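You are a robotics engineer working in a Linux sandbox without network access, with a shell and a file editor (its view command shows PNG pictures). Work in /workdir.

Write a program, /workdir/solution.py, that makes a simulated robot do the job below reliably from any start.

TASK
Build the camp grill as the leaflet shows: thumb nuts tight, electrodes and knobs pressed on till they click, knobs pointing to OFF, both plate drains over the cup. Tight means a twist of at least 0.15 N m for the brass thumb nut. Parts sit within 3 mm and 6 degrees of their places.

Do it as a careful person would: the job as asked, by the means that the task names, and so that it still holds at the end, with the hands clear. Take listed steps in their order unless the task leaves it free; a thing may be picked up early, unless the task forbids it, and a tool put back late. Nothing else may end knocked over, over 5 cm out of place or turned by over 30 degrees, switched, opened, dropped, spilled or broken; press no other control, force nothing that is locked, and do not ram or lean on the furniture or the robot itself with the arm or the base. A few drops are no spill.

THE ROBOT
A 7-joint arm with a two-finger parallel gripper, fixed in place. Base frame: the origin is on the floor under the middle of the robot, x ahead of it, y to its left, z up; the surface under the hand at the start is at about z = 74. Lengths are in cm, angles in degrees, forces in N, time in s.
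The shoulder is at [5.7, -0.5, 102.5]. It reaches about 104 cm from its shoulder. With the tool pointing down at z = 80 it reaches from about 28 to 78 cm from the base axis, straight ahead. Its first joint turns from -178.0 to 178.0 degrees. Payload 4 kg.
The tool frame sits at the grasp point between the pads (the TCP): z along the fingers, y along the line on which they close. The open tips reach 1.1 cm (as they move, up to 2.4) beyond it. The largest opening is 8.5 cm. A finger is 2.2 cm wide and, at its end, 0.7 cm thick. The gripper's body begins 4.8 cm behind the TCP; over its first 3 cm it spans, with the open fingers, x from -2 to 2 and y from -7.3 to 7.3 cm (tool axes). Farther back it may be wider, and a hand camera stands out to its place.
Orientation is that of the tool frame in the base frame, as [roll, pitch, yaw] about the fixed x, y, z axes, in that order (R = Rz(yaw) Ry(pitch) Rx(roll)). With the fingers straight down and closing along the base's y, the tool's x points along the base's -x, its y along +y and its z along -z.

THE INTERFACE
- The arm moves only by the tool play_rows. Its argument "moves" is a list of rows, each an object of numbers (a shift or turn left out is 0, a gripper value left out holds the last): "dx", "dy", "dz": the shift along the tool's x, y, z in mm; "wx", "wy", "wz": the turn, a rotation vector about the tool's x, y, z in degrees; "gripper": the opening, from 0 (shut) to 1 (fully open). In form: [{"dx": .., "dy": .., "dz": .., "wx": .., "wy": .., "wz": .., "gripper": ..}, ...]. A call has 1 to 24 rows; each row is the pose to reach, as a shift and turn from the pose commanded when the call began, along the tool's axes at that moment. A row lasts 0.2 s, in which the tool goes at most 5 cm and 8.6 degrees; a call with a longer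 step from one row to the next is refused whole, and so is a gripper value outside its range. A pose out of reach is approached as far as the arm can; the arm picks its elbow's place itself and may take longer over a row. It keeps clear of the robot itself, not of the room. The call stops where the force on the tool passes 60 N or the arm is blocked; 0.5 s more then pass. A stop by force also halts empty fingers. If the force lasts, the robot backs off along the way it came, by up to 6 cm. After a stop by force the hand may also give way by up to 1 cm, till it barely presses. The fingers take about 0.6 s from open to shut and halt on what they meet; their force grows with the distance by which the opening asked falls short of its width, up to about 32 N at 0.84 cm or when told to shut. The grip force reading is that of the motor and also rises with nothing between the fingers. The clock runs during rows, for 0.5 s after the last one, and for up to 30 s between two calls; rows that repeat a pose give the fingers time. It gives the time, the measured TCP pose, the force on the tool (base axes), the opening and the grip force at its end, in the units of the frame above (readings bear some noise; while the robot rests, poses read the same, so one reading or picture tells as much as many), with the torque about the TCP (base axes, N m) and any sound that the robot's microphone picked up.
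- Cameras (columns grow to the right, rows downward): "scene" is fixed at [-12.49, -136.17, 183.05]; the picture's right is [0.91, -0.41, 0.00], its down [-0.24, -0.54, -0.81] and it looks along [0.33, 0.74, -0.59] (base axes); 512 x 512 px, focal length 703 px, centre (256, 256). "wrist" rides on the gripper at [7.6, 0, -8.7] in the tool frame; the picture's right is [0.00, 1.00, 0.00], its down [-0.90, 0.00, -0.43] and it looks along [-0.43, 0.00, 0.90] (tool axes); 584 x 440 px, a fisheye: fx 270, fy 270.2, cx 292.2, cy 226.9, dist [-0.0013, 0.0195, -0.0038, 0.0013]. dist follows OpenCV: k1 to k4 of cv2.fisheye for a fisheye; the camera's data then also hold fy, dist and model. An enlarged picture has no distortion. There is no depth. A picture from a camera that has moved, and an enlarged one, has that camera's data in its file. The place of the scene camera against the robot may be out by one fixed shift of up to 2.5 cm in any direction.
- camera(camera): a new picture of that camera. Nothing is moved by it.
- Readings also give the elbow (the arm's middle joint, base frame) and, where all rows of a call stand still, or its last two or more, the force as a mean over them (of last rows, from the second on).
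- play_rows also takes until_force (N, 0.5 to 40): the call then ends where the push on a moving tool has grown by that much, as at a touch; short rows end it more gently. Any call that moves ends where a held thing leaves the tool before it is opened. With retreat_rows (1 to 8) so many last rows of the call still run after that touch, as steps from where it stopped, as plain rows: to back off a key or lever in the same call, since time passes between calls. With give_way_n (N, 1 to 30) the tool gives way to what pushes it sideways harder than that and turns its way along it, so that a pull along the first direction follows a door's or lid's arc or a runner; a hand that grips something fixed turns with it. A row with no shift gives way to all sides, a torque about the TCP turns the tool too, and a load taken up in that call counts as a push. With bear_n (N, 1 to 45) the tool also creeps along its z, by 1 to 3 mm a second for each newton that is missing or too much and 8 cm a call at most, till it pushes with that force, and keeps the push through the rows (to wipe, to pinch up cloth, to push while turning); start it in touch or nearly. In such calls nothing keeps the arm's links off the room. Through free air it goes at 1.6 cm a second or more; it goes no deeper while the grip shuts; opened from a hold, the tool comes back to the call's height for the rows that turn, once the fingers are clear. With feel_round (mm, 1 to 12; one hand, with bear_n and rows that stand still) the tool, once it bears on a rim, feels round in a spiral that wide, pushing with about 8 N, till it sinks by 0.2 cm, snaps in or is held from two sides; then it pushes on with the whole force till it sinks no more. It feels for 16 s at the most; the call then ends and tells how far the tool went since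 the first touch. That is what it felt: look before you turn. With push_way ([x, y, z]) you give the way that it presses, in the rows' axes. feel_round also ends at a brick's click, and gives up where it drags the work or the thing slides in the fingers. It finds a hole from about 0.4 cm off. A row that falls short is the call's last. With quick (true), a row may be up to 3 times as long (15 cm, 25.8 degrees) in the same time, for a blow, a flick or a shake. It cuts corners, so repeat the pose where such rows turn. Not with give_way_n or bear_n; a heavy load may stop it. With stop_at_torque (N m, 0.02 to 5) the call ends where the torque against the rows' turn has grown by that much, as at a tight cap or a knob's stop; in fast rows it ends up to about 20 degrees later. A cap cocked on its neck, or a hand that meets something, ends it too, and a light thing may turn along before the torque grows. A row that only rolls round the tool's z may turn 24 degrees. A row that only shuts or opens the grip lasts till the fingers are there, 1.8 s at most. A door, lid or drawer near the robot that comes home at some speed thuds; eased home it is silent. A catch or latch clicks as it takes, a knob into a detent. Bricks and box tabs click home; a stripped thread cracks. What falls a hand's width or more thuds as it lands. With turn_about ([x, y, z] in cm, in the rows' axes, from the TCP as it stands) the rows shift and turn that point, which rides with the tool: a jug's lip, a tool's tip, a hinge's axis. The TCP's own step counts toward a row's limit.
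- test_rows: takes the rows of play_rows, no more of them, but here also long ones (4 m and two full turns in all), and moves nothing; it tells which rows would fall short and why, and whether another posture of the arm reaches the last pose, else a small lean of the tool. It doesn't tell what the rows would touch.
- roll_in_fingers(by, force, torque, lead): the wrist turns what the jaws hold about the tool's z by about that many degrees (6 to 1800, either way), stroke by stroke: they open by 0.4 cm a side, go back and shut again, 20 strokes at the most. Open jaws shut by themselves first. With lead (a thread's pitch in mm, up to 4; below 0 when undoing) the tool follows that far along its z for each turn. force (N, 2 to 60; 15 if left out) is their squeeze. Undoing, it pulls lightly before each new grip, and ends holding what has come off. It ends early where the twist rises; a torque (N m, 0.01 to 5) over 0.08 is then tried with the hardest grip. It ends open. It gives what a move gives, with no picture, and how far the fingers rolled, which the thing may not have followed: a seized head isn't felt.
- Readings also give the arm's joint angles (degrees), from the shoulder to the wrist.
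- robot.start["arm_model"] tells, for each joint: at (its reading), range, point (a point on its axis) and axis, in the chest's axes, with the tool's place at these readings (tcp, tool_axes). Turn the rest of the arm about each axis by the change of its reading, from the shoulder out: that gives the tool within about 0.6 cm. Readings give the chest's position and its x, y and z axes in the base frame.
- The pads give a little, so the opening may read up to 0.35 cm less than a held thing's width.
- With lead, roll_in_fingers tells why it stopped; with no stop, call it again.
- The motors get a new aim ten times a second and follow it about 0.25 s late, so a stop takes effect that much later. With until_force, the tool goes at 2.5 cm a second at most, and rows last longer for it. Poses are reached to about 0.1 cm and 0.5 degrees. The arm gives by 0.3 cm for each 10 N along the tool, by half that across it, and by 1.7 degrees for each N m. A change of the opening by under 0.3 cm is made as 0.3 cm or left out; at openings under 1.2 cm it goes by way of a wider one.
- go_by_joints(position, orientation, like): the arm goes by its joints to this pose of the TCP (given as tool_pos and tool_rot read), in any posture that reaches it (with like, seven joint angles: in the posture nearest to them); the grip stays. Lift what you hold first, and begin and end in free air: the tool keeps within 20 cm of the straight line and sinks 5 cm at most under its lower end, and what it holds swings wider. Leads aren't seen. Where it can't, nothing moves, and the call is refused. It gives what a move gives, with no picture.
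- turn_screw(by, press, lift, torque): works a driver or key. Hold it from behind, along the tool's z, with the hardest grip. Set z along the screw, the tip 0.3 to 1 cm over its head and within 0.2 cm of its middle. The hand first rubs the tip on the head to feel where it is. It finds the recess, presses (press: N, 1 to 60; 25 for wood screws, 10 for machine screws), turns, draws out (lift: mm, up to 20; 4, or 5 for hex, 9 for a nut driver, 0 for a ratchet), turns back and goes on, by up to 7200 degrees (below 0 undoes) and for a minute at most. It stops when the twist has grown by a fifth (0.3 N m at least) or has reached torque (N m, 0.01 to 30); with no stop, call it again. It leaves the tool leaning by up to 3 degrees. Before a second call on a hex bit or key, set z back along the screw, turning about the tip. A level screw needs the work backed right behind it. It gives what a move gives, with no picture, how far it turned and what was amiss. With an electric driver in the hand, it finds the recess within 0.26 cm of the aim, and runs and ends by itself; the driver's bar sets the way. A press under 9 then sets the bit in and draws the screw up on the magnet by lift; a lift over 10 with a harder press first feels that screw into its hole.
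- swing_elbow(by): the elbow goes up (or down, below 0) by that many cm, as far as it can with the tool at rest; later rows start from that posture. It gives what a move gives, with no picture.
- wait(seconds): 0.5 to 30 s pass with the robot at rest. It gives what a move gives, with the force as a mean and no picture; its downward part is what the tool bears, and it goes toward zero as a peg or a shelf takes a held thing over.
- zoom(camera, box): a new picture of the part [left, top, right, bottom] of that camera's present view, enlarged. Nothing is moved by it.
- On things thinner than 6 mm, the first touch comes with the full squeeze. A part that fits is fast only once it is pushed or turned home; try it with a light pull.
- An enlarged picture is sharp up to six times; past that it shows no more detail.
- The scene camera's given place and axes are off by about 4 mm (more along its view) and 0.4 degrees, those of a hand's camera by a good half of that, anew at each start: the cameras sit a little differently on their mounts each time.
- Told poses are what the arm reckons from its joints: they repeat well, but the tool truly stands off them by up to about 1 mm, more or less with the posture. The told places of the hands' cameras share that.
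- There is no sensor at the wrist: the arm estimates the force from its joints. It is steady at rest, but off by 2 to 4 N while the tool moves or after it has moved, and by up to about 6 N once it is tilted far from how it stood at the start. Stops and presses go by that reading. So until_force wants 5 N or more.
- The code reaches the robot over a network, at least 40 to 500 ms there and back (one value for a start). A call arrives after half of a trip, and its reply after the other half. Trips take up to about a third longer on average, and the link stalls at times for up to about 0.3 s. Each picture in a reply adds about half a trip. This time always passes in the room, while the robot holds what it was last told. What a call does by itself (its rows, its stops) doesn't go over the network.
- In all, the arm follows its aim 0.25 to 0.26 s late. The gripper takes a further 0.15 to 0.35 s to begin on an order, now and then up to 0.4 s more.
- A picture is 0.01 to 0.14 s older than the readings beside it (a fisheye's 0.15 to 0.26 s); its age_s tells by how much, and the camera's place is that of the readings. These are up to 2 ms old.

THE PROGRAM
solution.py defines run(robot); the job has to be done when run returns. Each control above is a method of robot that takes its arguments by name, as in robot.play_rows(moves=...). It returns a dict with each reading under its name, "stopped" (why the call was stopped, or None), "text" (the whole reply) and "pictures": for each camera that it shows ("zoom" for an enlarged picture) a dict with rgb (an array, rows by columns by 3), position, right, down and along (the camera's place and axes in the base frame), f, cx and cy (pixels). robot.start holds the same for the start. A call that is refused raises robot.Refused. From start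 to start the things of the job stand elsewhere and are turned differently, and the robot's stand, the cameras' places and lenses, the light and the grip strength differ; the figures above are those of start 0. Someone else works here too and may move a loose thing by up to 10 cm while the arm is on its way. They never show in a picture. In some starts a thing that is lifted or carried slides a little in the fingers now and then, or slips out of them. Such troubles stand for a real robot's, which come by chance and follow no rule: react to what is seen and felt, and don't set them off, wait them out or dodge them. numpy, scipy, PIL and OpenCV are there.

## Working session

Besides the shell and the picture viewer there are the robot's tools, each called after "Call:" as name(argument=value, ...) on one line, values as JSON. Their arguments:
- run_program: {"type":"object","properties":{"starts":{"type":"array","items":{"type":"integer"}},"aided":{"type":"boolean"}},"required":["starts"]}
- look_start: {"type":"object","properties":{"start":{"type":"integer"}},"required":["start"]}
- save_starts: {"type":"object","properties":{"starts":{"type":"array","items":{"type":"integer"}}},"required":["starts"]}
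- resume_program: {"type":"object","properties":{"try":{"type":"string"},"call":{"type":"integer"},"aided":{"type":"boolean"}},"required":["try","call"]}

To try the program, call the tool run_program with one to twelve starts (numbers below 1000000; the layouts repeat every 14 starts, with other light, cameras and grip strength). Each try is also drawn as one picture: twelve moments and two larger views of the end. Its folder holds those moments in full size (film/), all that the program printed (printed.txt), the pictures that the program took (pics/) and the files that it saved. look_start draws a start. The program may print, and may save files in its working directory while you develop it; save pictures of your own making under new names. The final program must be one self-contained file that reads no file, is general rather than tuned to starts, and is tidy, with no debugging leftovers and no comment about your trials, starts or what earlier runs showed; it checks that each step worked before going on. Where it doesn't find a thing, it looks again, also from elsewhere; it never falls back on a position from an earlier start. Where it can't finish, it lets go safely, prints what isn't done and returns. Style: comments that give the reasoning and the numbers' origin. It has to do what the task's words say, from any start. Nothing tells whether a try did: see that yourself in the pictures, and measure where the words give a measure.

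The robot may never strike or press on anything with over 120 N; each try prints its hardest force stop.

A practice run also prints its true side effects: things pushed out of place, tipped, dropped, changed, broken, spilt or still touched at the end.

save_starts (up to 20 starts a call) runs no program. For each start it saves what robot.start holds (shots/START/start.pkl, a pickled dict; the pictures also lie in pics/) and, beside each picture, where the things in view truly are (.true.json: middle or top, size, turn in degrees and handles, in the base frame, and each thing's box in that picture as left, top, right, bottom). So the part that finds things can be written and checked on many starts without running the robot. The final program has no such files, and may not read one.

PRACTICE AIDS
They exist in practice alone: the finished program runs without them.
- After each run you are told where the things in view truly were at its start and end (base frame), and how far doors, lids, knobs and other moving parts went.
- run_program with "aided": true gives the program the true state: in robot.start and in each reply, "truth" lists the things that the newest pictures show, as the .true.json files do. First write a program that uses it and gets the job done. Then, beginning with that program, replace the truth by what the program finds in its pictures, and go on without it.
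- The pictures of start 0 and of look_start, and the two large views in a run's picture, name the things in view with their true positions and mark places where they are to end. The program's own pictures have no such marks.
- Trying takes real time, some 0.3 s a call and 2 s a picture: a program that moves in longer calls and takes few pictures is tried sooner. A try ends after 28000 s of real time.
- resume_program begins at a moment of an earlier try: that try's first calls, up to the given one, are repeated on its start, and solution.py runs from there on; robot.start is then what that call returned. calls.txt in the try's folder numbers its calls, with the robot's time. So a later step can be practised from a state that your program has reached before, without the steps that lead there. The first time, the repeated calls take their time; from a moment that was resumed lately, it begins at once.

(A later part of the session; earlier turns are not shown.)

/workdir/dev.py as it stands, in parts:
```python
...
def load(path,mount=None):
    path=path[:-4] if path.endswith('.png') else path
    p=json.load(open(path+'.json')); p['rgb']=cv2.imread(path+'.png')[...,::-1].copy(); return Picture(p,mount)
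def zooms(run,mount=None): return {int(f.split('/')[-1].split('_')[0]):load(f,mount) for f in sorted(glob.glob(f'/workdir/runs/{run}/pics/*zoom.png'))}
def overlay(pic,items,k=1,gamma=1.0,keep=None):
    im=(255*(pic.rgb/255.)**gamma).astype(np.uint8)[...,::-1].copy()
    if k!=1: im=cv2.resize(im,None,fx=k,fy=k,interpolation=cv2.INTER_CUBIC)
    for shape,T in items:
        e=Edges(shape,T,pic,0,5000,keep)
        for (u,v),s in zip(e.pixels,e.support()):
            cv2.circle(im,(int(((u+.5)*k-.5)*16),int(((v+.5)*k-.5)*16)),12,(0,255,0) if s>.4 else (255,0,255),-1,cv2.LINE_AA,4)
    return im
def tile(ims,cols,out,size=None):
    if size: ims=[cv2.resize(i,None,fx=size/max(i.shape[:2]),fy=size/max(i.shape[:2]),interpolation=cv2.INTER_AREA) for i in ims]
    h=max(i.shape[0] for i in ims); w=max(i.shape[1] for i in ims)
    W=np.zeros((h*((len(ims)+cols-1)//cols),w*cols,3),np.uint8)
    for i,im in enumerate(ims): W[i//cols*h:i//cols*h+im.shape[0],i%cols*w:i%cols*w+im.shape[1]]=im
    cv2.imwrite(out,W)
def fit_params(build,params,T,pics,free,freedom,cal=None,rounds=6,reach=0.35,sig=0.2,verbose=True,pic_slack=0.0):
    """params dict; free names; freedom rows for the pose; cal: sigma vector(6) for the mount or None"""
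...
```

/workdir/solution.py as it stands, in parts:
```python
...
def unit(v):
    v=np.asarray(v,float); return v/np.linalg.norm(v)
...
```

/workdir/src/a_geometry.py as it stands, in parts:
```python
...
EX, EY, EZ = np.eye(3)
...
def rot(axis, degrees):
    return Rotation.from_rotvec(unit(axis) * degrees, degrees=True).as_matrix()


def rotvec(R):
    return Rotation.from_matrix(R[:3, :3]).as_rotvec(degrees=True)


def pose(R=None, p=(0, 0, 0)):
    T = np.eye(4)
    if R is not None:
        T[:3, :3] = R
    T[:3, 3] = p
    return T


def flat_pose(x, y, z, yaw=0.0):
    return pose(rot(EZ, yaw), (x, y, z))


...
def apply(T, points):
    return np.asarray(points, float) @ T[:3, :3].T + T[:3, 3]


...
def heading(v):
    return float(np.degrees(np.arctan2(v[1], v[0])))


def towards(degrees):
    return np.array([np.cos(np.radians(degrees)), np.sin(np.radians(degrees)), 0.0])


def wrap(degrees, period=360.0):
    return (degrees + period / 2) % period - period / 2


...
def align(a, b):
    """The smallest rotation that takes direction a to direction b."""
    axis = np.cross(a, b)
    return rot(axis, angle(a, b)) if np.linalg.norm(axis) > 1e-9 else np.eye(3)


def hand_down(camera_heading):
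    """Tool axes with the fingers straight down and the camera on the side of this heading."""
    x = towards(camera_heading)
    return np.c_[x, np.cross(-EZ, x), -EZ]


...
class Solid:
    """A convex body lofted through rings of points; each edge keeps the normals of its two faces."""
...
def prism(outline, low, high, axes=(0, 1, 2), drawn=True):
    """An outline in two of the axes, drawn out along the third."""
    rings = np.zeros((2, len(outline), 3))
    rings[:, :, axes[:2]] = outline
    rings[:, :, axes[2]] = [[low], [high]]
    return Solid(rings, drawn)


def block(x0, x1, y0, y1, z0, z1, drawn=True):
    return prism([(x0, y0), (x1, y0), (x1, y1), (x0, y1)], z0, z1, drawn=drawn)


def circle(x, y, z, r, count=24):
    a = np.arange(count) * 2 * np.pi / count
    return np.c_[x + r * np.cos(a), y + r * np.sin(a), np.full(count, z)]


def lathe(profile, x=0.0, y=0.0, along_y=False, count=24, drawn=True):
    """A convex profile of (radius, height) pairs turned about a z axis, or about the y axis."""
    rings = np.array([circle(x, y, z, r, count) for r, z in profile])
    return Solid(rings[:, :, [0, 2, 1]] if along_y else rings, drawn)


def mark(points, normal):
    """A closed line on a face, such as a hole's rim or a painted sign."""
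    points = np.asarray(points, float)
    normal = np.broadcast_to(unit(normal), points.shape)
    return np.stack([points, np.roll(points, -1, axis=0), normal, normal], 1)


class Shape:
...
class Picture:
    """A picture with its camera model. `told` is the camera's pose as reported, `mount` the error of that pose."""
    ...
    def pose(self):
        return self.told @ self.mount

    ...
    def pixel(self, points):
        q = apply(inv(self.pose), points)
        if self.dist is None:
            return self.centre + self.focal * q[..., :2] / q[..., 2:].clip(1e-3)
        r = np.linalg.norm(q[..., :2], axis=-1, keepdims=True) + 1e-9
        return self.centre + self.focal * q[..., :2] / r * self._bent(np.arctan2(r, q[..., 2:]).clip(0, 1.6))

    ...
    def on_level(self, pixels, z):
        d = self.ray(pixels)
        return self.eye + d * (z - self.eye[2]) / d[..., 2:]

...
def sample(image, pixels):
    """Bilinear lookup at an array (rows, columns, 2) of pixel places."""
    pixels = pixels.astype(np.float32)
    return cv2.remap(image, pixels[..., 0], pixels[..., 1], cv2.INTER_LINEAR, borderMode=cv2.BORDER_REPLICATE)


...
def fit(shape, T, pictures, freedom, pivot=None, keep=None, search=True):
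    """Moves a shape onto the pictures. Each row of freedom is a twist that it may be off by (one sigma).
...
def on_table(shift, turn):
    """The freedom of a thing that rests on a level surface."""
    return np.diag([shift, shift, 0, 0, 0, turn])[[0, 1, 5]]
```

View /workdir/pics/m1.png

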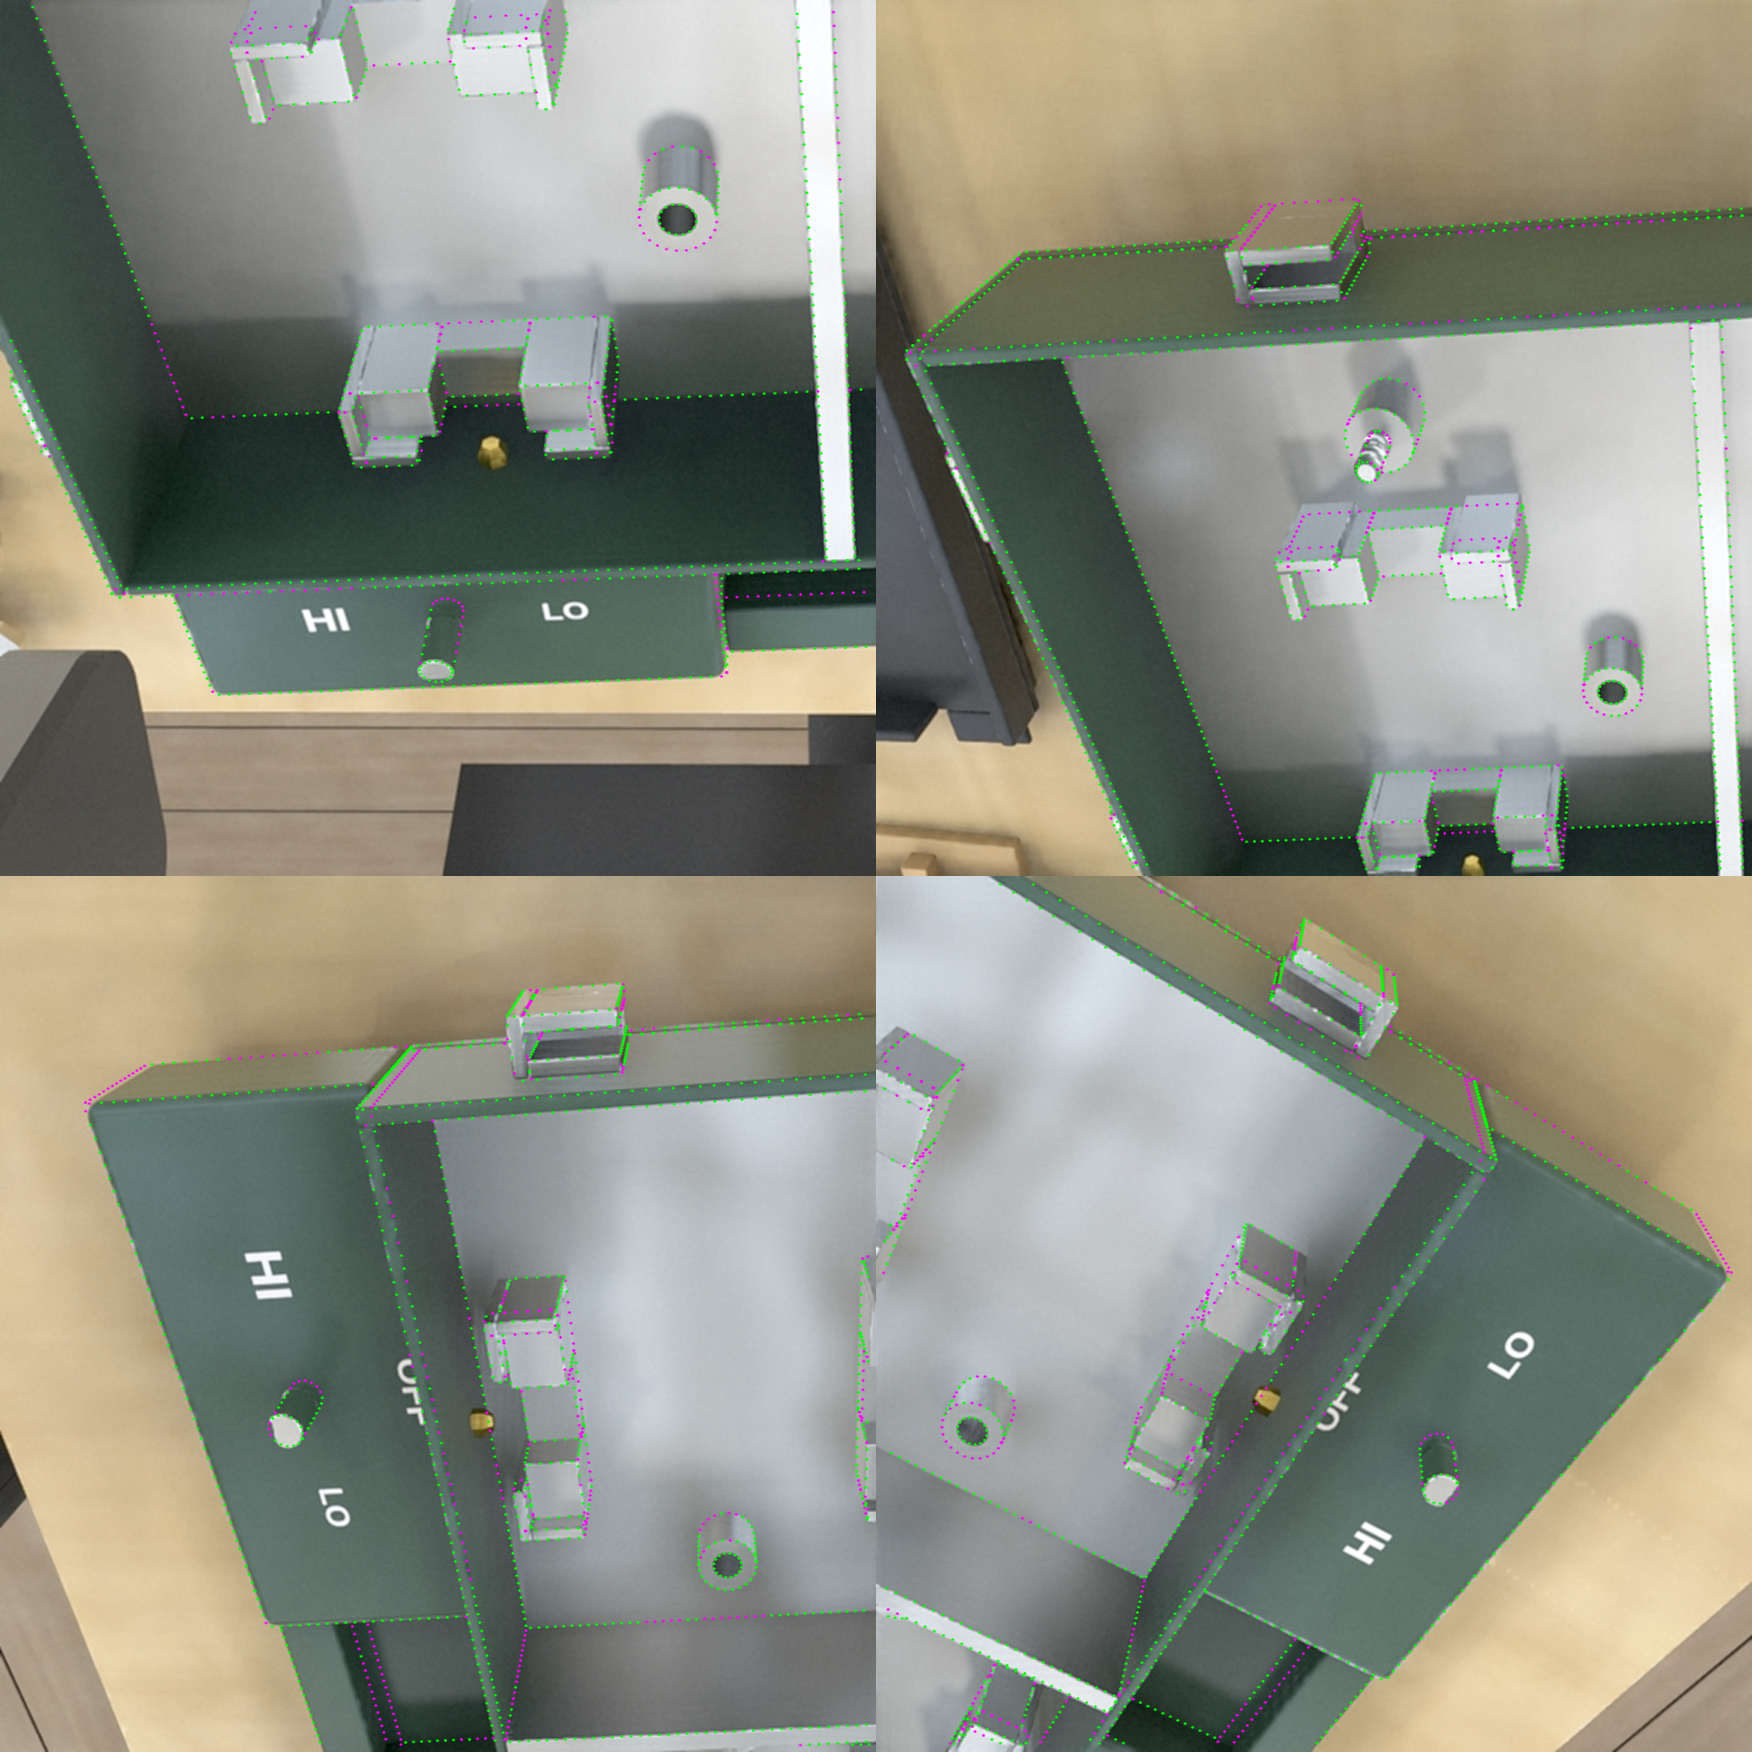

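```bash
cd /workdir
cat > mparts.py <<'EOF'
from dev import *
_,_,mount=pickle.load(open('box_fit.pkl','rb'))
Z=zooms('007_start2',mount); N=sorted(Z); ZT=73.8
def G(p): return type('g',(),p)
def burner(p,c=None):
    g=G(p)
    S=[lathe([(g.r,g.y0),(g.r,g.y1),(g.r2,g.y2)],along_y=True),lathe([(g.rr,g.ra),(g.rr,g.rb)],along_y=True),
       prism([(-1.1,g.t0),(1.1,g.t0),(1.1,g.t1),(g.tx,7.1),(-g.tx,7.1),(-1.1,g.t1)],-g.th,g.th)]
    M=[mark(circle(0,g.hy,g.th,g.hr,16),EZ)]
    for i in range(12):
        for s in (-1,1):
            R=rot(EY,s*g.ha*30); M.append(mark(circle(0,g.h0+i*g.hd,g.r,0.1,6)@R.T,R@EZ))
    return Shape(S,M,0.15,c)
def plate(s):
  def f(p,c=None):
    g=G(p); W=g.W
    S=[block(-W,W,g.y0,g.y1,g.z0,g.z1),block(-W,-W+g.t,g.y0,g.y1,g.z1,g.H),block(W-g.t,W,g.y0,g.y1,g.z1,g.H),block(-W,W,g.y1-g.t,g.y1,g.z1,g.H),
       block(-s*W,s*g.gx,g.y0,g.y0+g.t,g.z1,g.H),block(s*g.l0,s*g.l1,g.ly,g.y0,g.lz0,g.lz1)]
    for a in (-1,1):
        for y,d in ((g.y0,1),(g.y1,-1)): S.append(block(a*(W-g.fi),a*(W-g.fi-g.fw),y+d*g.fy,y+d*(g.fy+g.fw),0,g.z0))
    if s<0:
        for i in range(8): x=(i-3.5)*g.rd; S.append(block(x-g.rw,x+g.rw,g.r0,g.r1,g.z1,g.rz))
    return Shape(S,[],0.25,c)
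  return f
def tent(p,c=None):
    g=G(p); return Shape([prism([(-g.w,0),(g.w,0),(g.w,g.s),(0,g.h),(-g.w,g.s)],-g.l,g.l,(0,2,1))],[],0.15,c)
def electrode(p,c=None):
    g=G(p); return Shape([lathe([(g.r0,g.z0),(g.r1,g.z1),(g.r1,0)],count=16),lathe([(g.r,0),(g.r,g.z2),(g.r3,g.z3)]),lathe([(g.rp,g.z3),(g.rp,g.z4-0.2),(0.02,g.z4)],count=8)],[],0.08,c)
def knob(p,c=None):
    g=G(p); return Shape([lathe([(g.r,0),(g.r,g.z1),(g.r2,g.z2)],count=32),prism([(-g.w,g.b0),(g.w,g.b0),(g.w,g.b1),(g.w2,g.b2),(-g.w2,g.b2),(-g.w,g.b1)],g.z2,g.h)],[mark([(-g.tw,g.t0,g.h),(g.tw,g.t0,g.h),(0,g.t1,g.h)],EZ)],0.1,c)
def nut(p,c=None):
    g=G(p); a=np.arange(36)*np.pi/18; r=g.r+g.a*np.cos(6*a)
    ring=lambda k,z: np.c_[(r-k)*np.cos(a),(r-k)*np.sin(a),0*a+z]
    return Shape([lathe([(g.rc,0),(g.rc,g.z0)]),Solid([ring(g.k,g.z0),ring(0,g.z0+g.k),ring(0,g.h-g.k2),ring(g.k,g.h)])],[mark(circle(0,0,g.h,g.hr,16),EZ)],0.08,c)
def cup(p,c=None):
    g=G(p); a,b,t=g.a,g.b,g.t
    return Shape([block(-a,a,-b,b,0,g.f),block(-a,-a+t,-b,b,g.f,g.h),block(a-t,a,-b,b,g.f,g.h),block(-a+t,a-t,-b,-b+t,g.f,g.h),block(-a+t,a-t,b-t,b,g.f,g.h)],[],0.15,c)
def guard(p,c=None):
    g=G(p); return Shape([prism([(-g.l,0),(g.l,0),(g.l,8-g.cz),(g.l-g.cx,8),(-g.l+g.cx,8),(-g.l,8-g.cz)],-g.t,g.t,(0,2,1))],[],0.2,c)
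def wood(p,c=None):
    g=G(p); return Shape([block(-g.a,g.a,-g.b,g.b,0,g.h)],[mark(circle(s*g.x,0,g.h,g.r,16),EZ) for s in (-1,1)],0.15,c)
F6=np.diag([.3,.3,.3,3,3,3]); F3=on_table(.3,3); F4=np.diag([.3,.3,.1,0,0,3])[[0,1,2,5]]
jobs={
'burner':(burner,dict(r=.85,y0=-7.1,y1=3.2,r2=.3,y2=4.2,rr=.9,ra=-6.9,rb=-6.2,t0=3.6,t1=6.5,tx=.5,th=.18,hy=5.9,hr=.35,ha=1.2,h0=-4.9,hd=.71),flat_pose(32.4,37.8,ZT+1.5,172)@pose(rot(EX,-4)),range(0,15),F6,[]),
'flat':(plate(1),dict(W=7.55,y0=-8.2,y1=9.5,z0=.7,z1=1.1,t=.4,H=2.7,gx=4.9,l0=4.95,l1=7.15,ly=-9.5,lz0=.7,lz1=1.1,fi=.2,fy=.2,fw=1.5),flat_pose(53.7,36.7,ZT,-93),range(15,21),F3,[]),
'rib':(plate(-1),dict(W=7.55,y0=-8.2,y1=9.5,z0=.7,z1=1.1,t=.4,H=2.7,gx=4.9,l0=4.95,l1=7.15,ly=-9.5,lz0=.7,lz1=1.1,fi=.2,fy=.2,fw=1.5,rd=1.63,rw=.28,r0=-6,r1=8.2,rz=1.4),flat_pose(52.7,-20.1,ZT,-94),range(28,36),F3,[]),
'tent':(tent,dict(w=2.4,s=1,h=2.15,l=4.85),flat_pose(36.6,-30.8,ZT,-179),range(36,46,2),F4,['h']),
'electrode':(electrode,dict(r0=.22,z0=-1.2,r1=.34,z1=-1.0,r=.65,z2=1.55,r3=.35,z3=1.85,rp=.08,z4=2.55),pose(np.c_[np.cross(EZ,towards(-99)),EZ,towards(-99)],(29.4,-32.7,ZT+.65)),range(37,46,2),np.diag([.3,.3,.2,0,0,3])[[0,1,2,5]],[]),
'knob':(knob,dict(r=1.9,z1=.5,r2=1.45,z2=1.3,w=.55,b0=-1.6,b1=.95,w2=.1,b2=1.65,h=2.8,tw=.3,t0=.4,t1=1.4),flat_pose(56.5,-35.8,ZT,-132),range(46,52,2),F3,[]),
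'nut':(nut,dict(r=1.11,a=.09,rc=.7,z0=.7,k=.15,k2=.15,h=2.0,hr=.3),flat_pose(66,-38.3,ZT,-32),range(47,52,2),F3,[]),
'cup':(cup,dict(a=2.8,b=1.9,t=.27,f=.3,h=3.6),flat_pose(34,62.1,ZT,105),range(24,28),F3,[]),
'guard':(guard,dict(l=8.9,cz=1.2,cx=1.2,t=.15),flat_pose(50.5,51.3,ZT+.6,25),range(21,24),np.diag([.3,.3,.2,3,3,1]),[]),
'sguard':(guard,dict(l=5.8,cz=1.2,cx=1.2,t=.15),flat_pose(47.5,57.6,ZT+.6,25),range(21,24),np.diag([.3,.3,.2,3,3,1]),[]),
}
c=Z[86].on_level([[496,996-584],[482,1079-584]],ZT+2)
jobs['wood']=(wood,dict(a=4,b=2,h=2,x=2,r=.38),flat_pose(*c.mean(0)[:2],ZT,heading(c[0]-c[1])),[28,30,32,34,36,38,40,44],F3,[])
if __name__=='__main__':
  ims=[]
  for name in sys.argv[1:] or jobs:
    b,p,T,idx,F,fixed=jobs[name]; pics=[Z[N[i]] for i in idx]; print('==',name)
    T,s,_=fit(b(p),T,pics,F); print(round(s,2),end=' ')
    p,T,_=fit_params(b,p,T,pics,[k for k in p if k not in fixed],F,rounds=7,reach=0.25,verbose=True)
    ims+=[overlay(pics[i],[(b(p),T)],1,0.6) for i in ((4,5) if name=='burner' else (1,2) if name!='flat' else (2,3))]
  tile(ims,4,'pics/m1.png',480)
EOF
time python3 mparts.py 2>&1 | sed 's/0 [0-9.]* [0-9.]* | .*| 6/6/; s/ mount.*//'
```

```text
== burner
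0.48 6 1.3 0.647 | 
r=0.897(0.002), y0=-7.174(0.010), y1=3.283(0.018), r2=0.389(0.017), y2=4.089(0.015), rr=0.923(0.005), ra=-6.985(0.011), rb=-6.255(0.011), t0=3.480(0.012), t1=6.609(0.020), tx=0.591(0.021), th=0.206(0.006), hy=5.888(0.012), hr=0.364(0.006), ha=1.065(0.008), h0=-4.956(0.011), hd=0.703(0.001)
pose [32.583 37.693 75.285] 172.0322587975971 [  5.765  -0.497 171.937]
== flat
0.49 6 1.3 0.596 | 
W=7.549(0.006), y0=-8.259(0.108), y1=9.520(0.108), z0=0.797(0.016), z1=1.100(0.010), t=0.350(0.006), H=2.677(0.008), gx=4.732(0.022), l0=4.919(0.017), l1=7.051(0.019), ly=-9.447(0.108), lz0=0.855(0.037), lz1=1.081(0.020), fi=0.239(0.027), fy=0.403(0.050), fw=1.503(0.198)
pose [53.857 36.698 73.8  ] -92.85114625315846 [ -0.     -0.    -92.851]
== rib
0.49 6 1.3 0.596 | 
W=7.550(0.005), y0=-8.263(0.086), y1=9.483(0.086), z0=0.773(0.016), z1=1.096(0.006), t=0.341(0.005), H=2.712(0.007), gx=4.738(0.022), l0=4.910(0.018), l1=7.065(0.018), ly=-9.460(0.087), lz0=0.887(0.035), lz1=1.091(0.018), fi=0.289(0.027), fy=0.352(0.057), fw=1.500(0.200), rd=1.602(0.001), rw=0.272(0.003), r0=-5.917(0.086), r1=8.181(0.089), rz=1.448(0.005)
pose [ 52.78  -20.182  73.8  ] -94.0734558318288 [ -0.     -0.    -94.073]
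== tent
0.68 6 1.3 0.787 | 
w=2.417(0.003), s=1.077(0.010), l=4.851(0.005)
pose [ 36.712 -30.857  73.809] -179.30439090591975 [  -0.      -0.    -179.304]
== electrode
0.38 6 1.3 0.55 | 
r0=0.242(0.009), z0=-1.305(0.008), r1=0.307(0.004), z1=-0.937(0.064), r=0.654(0.002), z2=1.699(0.011), r3=0.405(0.008), z3=2.010(0.008), rp=0.051(0.023), z4=2.244(0.061)
pose [ 29.521 -32.878  74.446] -9.292664868845034 [89.785 -7.297 -7.297]
== knob
0.28 6 1.3 0.561 | 
r=1.912(0.003), z1=0.896(0.020), r2=1.503(0.004), z2=1.689(0.007), w=0.571(0.003), b0=-1.632(0.006), b1=1.083(0.011), w2=0.004(0.024), b2=1.753(0.024), h=2.735(0.006), tw=0.269(0.019), t0=0.449(0.016), t1=1.392(0.059)
pose [ 56.646 -35.902  73.8  ] -131.65897097542552 [  -0.      -0.    -131.659]
== nut
0.28 6 1.3 0.352 | 
r=1.082(0.006), a=0.146(0.008), rc=0.746(0.008), z0=0.766(0.067), k=0.143(0.071), k2=0.039(0.013), h=2.007(0.011), hr=0.336(0.005)
pose [ 66.205 -38.439  73.8  ] -31.06967600406261 [  0.     0.   -31.07]
== cup
0.52 6 1.3 0.589 | 
a=2.797(0.002), b=1.893(0.002), t=0.281(0.003), f=0.373(0.006), h=3.622(0.004)
pose [34.173 62.093 73.8  ] 104.70896272690055 [  0.      0.    104.709]
== guard
0.73 6 1.3 0.728 | 
l=8.903(0.015), cz=1.193(0.062), cx=1.184(0.052), t=0.149(0.005)
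pose [50.75  51.059 74.391] 25.28039802263516 [-3.203 -0.837 25.27 ]
== sguard
0.7 6 1.3 0.695 | 
l=5.800(0.020), cz=1.166(0.063), cx=1.195(0.054), t=0.149(0.006)
pose [47.732 57.422 74.383] 25.311070603401426 [-3.103 -0.658 25.306]
== wood
0.31 6 1.3 0.646 | 
a=4.218(0.006), b=1.992(0.006), h=1.797(0.009), x=2.189(0.017), r=0.420(0.012)
pose [ 47.113 -32.605  73.8  ] 0.07010630803827132 [0.   0.   0.07]
real	0m10.202s
user	0m13.910s
sys	0m0.811s
```

View /workdir/pics/m1.png

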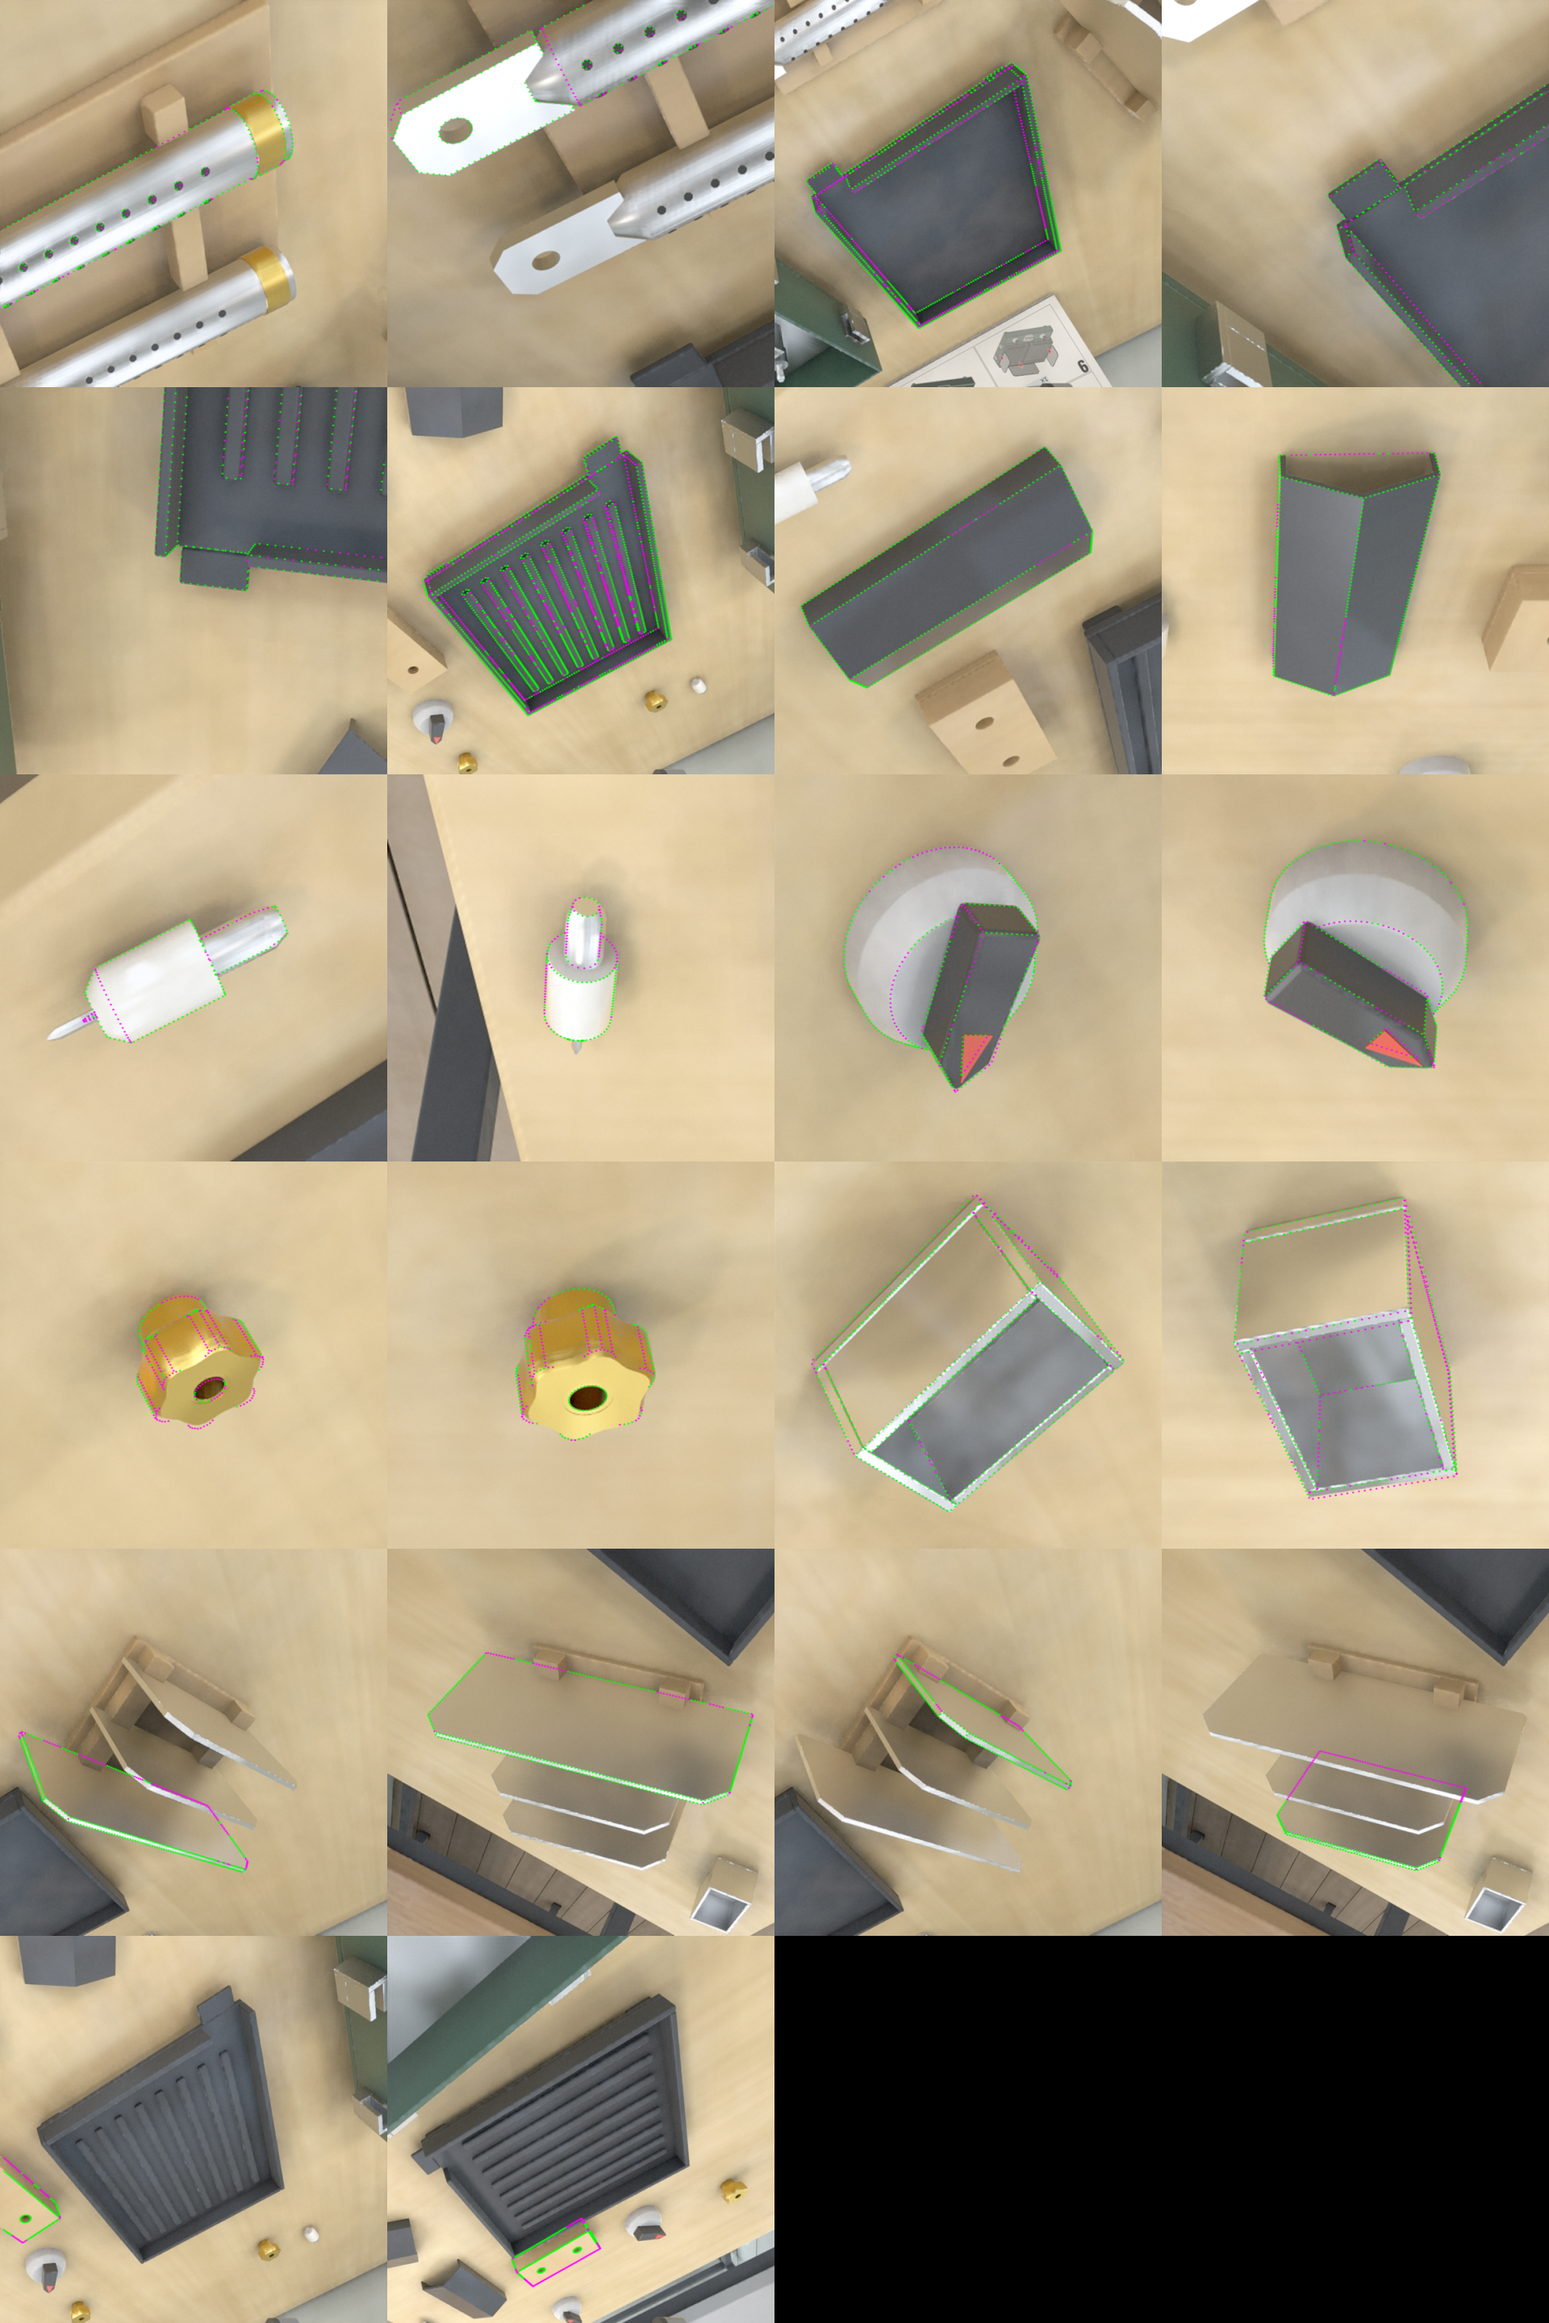

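```bash
cd /workdir
cat > src/c_arm.py <<'EOF'


# ---------------------------------------------------------------- the arm

class Kinematics:
    """The arm model of robot.start, used to plan only poses that the arm can take."""

    def __init__(self, start):
        model = start['arm_model']
        chest = pose(np.array(start['chest axes']).T, start['chest position'])
        self.at, self.limits = np.array(model['at']), np.array(model['range'])
        self.points = apply(chest, model['point'])
        self.axes = unit(np.array(model['axis']) @ chest[:3, :3].T)
        self.tool = chest @ pose(Rotation.from_matrix(np.array(model['tool_axes']).T).as_matrix(), model['tcp'])
        self.column = self.points[0] * [1, 1, 0]
        self.shoulder = np.array([*self.column[:2], self.points[1, 2]])
        self.wrist = apply(inv(self.tool), self.points[5])

    def forward(self, joints):
        turns = Rotation.from_rotvec(self.axes * (joints - self.at)[:, None], degrees=True).as_matrix()
        R, shift, points, axes = np.eye(3), np.zeros(3), [], []
        for turn, point, axis in zip(turns, self.points, self.axes):
            points.append(R @ point + shift)
            axes.append(R @ axis)
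            shift, R = shift + R @ (point - turn @ point), R @ turn
        return pose(R, shift) @ self.tool, np.array(points), np.array(axes)

    def polar(self, T):
        """A tool pose as bearing, radius and height about the first joint, lean (2) and the camera's heading.

        Straight lines in these numbers go round the robot and never cross the last joint's end stop.
        """
        bearing = heading(T[:3, 3] - self.column)
        R = rot(EZ, -bearing) @ T[:3, :3]
        lean = align(-EZ, R[:, 2])
        radius = np.linalg.norm((T[:3, 3] - self.column)[:2])
        return np.array([bearing, radius, T[2, 3], *rotvec(lean)[:2], heading(lean.T @ R[:, 0])])

    def from_polar(self, v):
        lean = Rotation.from_rotvec([v[3], v[4], 0], degrees=True).as_matrix()
        return pose(rot(EZ, v[0]) @ lean @ hand_down(v[5]), self.column + v[1] * towards(v[0]) + v[2] * EZ)

    def stretch(self, T):
        return float(np.linalg.norm(apply(T, self.wrist) - self.shoulder))

    def solve(self, T, joints=None):
        """Joint angles for a pose with the elbow up, 3 degrees clear of all limits; None if there are none."""
        if joints is None:
            bearing = heading(apply(T, self.wrist) - self.column)
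            joints = np.array([bearing, 30, 0, 80, 0, 70, 0.0])
            joints[6] = self.polar(T)[5] + self.polar(T)[0] - bearing
            joints[6] = wrap(joints[6])
        for _ in range(40):
            now, points, axes = self.forward(joints)
            error = np.r_[T[:3, 3] - now[:3, 3], 20 * np.radians(rotvec(T @ now.T))]  # a radian counts as 20 cm
            if np.linalg.norm(error) < 0.05:
                return joints
            J = np.r_[np.cross(axes, now[:3, 3] - points).T, 20 * axes.T]
            step = np.degrees(J.T @ np.linalg.solve(J @ J.T + np.eye(6), error))
            joints = np.clip(joints + step * min(1, 20 / np.abs(step).max()), self.limits[:, 0] + 3, self.limits[:, 1] - 3)
        return None
EOF
cat > probe5.py <<'EOF'
import sys; sys.path.insert(0,'/workdir')
from dev import *
import time
class A:
    def __init__(s,robot): s.r=robot; s.K=Kinematics(robot.start); s.take(robot.start)
    def take(s,r):
        s.last=r; s.T=pose(Rotation.from_euler('xyz',r['tool_rot'],degrees=True).as_matrix(),r['tool_pos']); return r
    def rows(s,Ts,**kw):
        D=[inv(s.T)@T for T in Ts]
        return s.take(s.r.play_rows(moves=[dict(zip(('dx','dy','dz','wx','wy','wz'),map(float,np.r_[d[:3,3]*10,rotvec(d)]))) for d in D],**kw))
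    def swing(s,v):
        v=np.array(v,float)
        for _ in range(4):
            a=s.K.polar(s.T); fine=[s.K.from_polar(a+(v-a)*t) for t in np.linspace(0,1,21)]
            n=int(np.ceil(20*max(max(np.linalg.norm((x-y)[:3,3])/4.5,np.linalg.norm(rotvec(inv(x)@y))/8) for x,y in zip(fine,fine[1:]))))
            Ts=[s.K.from_polar(a+(v-a)*t) for t in np.arange(1,n+1)/n]+[fine[-1]]
            r=s.rows(Ts[:20])
            if 'out of reach' in r['text']: print('OOR',r['text'])
            if len(Ts)<=20: break
        print(np.round(s.K.polar(s.T)-v,2),r['joint angles'],r['clock'])
def run(robot):
    t0=time.time(); a=A(robot)
    v=a.K.polar(a.T); print(v, robot.start['joint angles'])
    T=a.K.from_polar([-50,48,108,0,-12,0]); q=a.K.solve(T); print(q)
    v[2]=108; v[1]=45; v[5]=np.sign(robot.start['joint angles'][6])*120
    T=a.K.from_polar(v)
    r=a.take(robot.go_by_joints(position=list(map(float,T[:3,3])),orientation=list(map(float,Rotation.from_matrix(T[:3,:3]).as_euler('xyz',degrees=True))),like=list(map(float,a.K.solve(T)))))
    print(r['joint angles'],r['clock'])
    for i,az in enumerate(range(-50,95,24)):
        a.swing([az,48 if i%2==0 else 52,108,0,-10 if i%2==0 else -28,0]); robot.camera(camera='wrist')
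    print('real',time.time()-t0)
    if abs(robot.start['tool_pos'][1]+0.05)<0.02:
        sc=Picture(robot.start['pictures']['scene'])
        for h in (0,90):
            d=heading(np.array([46,20,0])-sc.eye)
            T=pose(hand_down(d+h-180*(h==0)*0),(46,20,97)); a.swing(a.K.polar(T))
            for g in (1,0.6,0.25,0) if h==0 else (0,1):
                r=a.take(robot.play_rows(moves=[dict(gripper=g)]*3)); print(g,r['grip_width'],r['gripper_force'],r['tool_pos'],r['tool_rot'])
                u=sc.pixel(T[:3,3]+[0,0,9]); k=62 
                robot.zoom(camera='scene',box=[float(u[0]-k),float(max(0,u[1]-k)),float(u[0]+k),float(u[1]+k)])
                if h==0: robot.camera(camera='wrist')
EOF
cp probe5.py solution.py
```

```text
(no output)
```

Call:
run_program(starts=[3])

```text
start 3: the program ran to its end; ended at 43 s after 34 calls; force stops 0; side effects: none; picture: runs/008_start3/film.png
truly, at the start (base frame, cm): green fire box middle [43.6, 23.7, 77.7], turned -93.0 degrees; burner tube middle [33.8, 53.9, 75.5], turned 173.0 degrees; heat tent middle [30.9, 1.1, 75.1], turned -96.0 degrees; flat cooking plate middle [56.0, 52.1, 75.3], turned -103.0 degrees; burner tube middle [24.7, 25.5, 74.9], turned -14.0 degrees; heat tent middle [29.7, -9.0, 75.1], turned -68.0 degrees; ribbed cooking plate middle [49.0, -4.2, 75.3], turned -96.0 degrees; side wind guard middle [38.5, 78.4, 78.6], turned -17.0 degrees; side wind guard middle [37.5, 75.1, 78.6], turned -17.0 degrees; back wind guard middle [36.4, 71.8, 78.6], turned -17.0 degrees; drip cup middle [25.9, 62.2, 75.8], turned 167.0 degrees; brass thumb nut middle [63.3, 9.9, 75.0], turned -58.0 degrees; spark electrode middle [25.2, -18.8, 74.6], turned -135.0 degrees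; grey gas knob middle [43.7, -32.2, 75.4], turned 123.0 degrees; brass thumb nut middle [50.2, -17.8, 75.0], turned 152.0 degrees; spark electrode middle [71.0, -2.3, 74.6], turned 93.0 degrees
truly, at the end (base frame, cm): green fire box middle [43.6, 23.7, 77.7], turned -93.0 degrees; burner tube middle [33.8, 53.9, 75.5], turned 173.0 degrees; heat tent middle [30.9, 1.1, 75.1], turned -96.0 degrees; flat cooking plate middle [56.0, 52.1, 75.3], turned -103.0 degrees; burner tube middle [24.7, 25.5, 74.9], turned -14.0 degrees; heat tent middle [29.7, -9.0, 75.1], turned -68.0 degrees; ribbed cooking plate middle [49.0, -4.2, 75.3], turned -96.0 degrees; side wind guard middle [38.5, 78.4, 78.6], turned -17.0 degrees; side wind guard middle [37.5, 75.1, 78.6], turned -17.0 degrees; back wind guard middle [36.4, 71.8, 78.6], turned -17.0 degrees; drip cup middle [25.9, 62.2, 75.8], turned 167.0 degrees; brass thumb nut middle [63.3, 9.9, 75.0], turned -58.0 degrees; spark electrode middle [25.2, -18.8, 74.6], turned -135.0 degrees; grey gas knob middle [43.7, -32.2, 75.4], turned 123.0 degrees; brass thumb nut middle [50.2, -17.8, 75.0], turned 152.0 degrees; spark electrode middle [71.0, -2.3, 74.6], turned 93.0 degrees
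[  -0.057   39.96   105.02    -0.2     -0.1   -179.943] [128.2, -48.3, 76.5, 92.5, 47.4, 98.5, 130.9]
[-50.157  20.777   0.038  74.557  -0.072  81.413  -0.216]
[0.1, 18.9, 0.6, 77.2, -0.2, 83.7, 120.4] 6.5
[-0.02 -0.03  0.02 -0.18 -0.2   0.11] [-21.6, 17.5, 39.7, 83.5, -13.1, 72.9, 11.9] 12.2
[0.05 0.01 0.07 0.07 0.   0.15] [-2.6, 10.1, 28.5, 96.6, -9.0, 46.8, 8.3] 14.3
[-0.02  0.06 -0.05  0.2  -0.1   0.03] [12.8, 16.1, 20.8, 82.9, -7.0, 72.1, 6.3] 16.4
[ 0.02 -0.03  0.04 -0.32  0.3  -0.27] [29.4, 9.8, 8.8, 95.9, -2.3, 46.7, 1.9] 18.3
[-0.   -0.08  0.06  0.02 -0.3   0.1 ] [44.0, 15.7, -2.5, 82.6, 0.8, 71.5, -0.4] 20.2
[-0.03  0.02  0.05  0.07  0.1  -0.04] [58.2, 10.6, -13.9, 95.4, 4.2, 46.5, -3.4] 22.3
[ 0.06 -0.1   0.01  0.17 -0.   -0.14] [78.2, 17.2, -21.6, 81.9, 7.2, 72.2, -6.1] 24.2
real 28.29962682723999
[ 0.06  0.24  0.01  0.02 -0.1  -0.05] [40.2, 23.3, 19.7, 92.5, -8.5, 65.5, -67.9] 28.8
1 8.53 0.1 [46.16, 20.19, 97.1] [-179.9, 0.0, -49.3]
0.6 5.12 0.0 [46.16, 20.19, 97.09] [-179.9, 0.0, -49.3]
0.25 2.12 0.1 [46.16, 20.19, 97.09] [-179.9, 0.0, -49.3]
0 0.0 27.0 [46.16, 20.19, 97.09] [-179.9, 0.0, -49.3]
[-0.01  0.04 -0.01  0.12 -0.07 -0.08] [25.7, 22.8, -0.9, 92.4, 0.3, 64.8, 13.8] 39.2
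0 0.0 26.1 [46.04, 20.01, 96.98] [-179.9, -0.1, 40.3]
1 8.53 0.0 [46.04, 20.01, 96.98] [-179.9, -0.1, 40.3]
```

```bash
cd /workdir && ls runs/008_start3/pics/*.png | xargs -n1 basename | tr '\n' ' '; python3 - <<'EOF'
from dev import *
Z=zooms('008_start3'); N=sorted(Z)
ims=[]
for n,yaw,p in zip(N,[-49.3]*4+[40.3]*2,[[46.16,20.19,97.09]]*4+[[46.04,20.01,96.98]]*2):
    T=pose(hand_down(yaw),p); pic=Z[n]
    # orthophoto in the tool plane facing the camera
    u,v=np.meshgrid(np.arange(-11,11,1/26),np.arange(-22,4,1/26))
    P=np.stack([0*u,u,v],-1) if yaw<0 else np.stack([u,0*u,v],-1)
    im=sample((255*(pic.rgb/255.)**.55).astype(np.uint8)[...,::-1].copy(),pic.pixel(apply(T,P)))
    for k in range(-10,11,2): cv2.line(im,(int((k+11)*26),0),(int((k+11)*26),im.shape[0]),(0,200,255) if k else (0,0,255),1) if k%4==0 else 0; cv2.putText(im,str(k),(int((k+11)*26),12),0,.4,(0,0,255))
    for k in range(-20,4,2): cv2.line(im,(0,int((k+22)*26)),(im.shape[1] if k%4==0 else 20,int((k+22)*26)),(0,200,255) if k else (0,0,255),1); cv2.putText(im,str(k),(0,int((k+22)*26)),0,.4,(0,0,255))
    ims.append(im)
    print(apply(inv(T),pic.eye))
tile(ims,3,'pics/m1.png')
EOF
```

```text
000_scene.png 000_wrist.png 006_wrist.png 008_wrist.png 010_wrist.png 013_wrist.png 015_wrist.png 017_wrist.png 020_wrist.png 024_zoom.png 025_wrist.png 027_zoom.png 028_wrist.png 030_zoom.png 031_wrist.png 034_zoom.png 035_wrist.png 038_zoom.png 041_zoom.png [-92.708  -0.099 -54.81 ]
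[-92.708  -0.099 -54.81 ]
[-92.708  -0.099 -54.81 ]
[-92.708  -0.099 -54.81 ]
[ -0.34  -92.767 -54.92 ]
[ -0.34  -92.767 -54.92 ]
```

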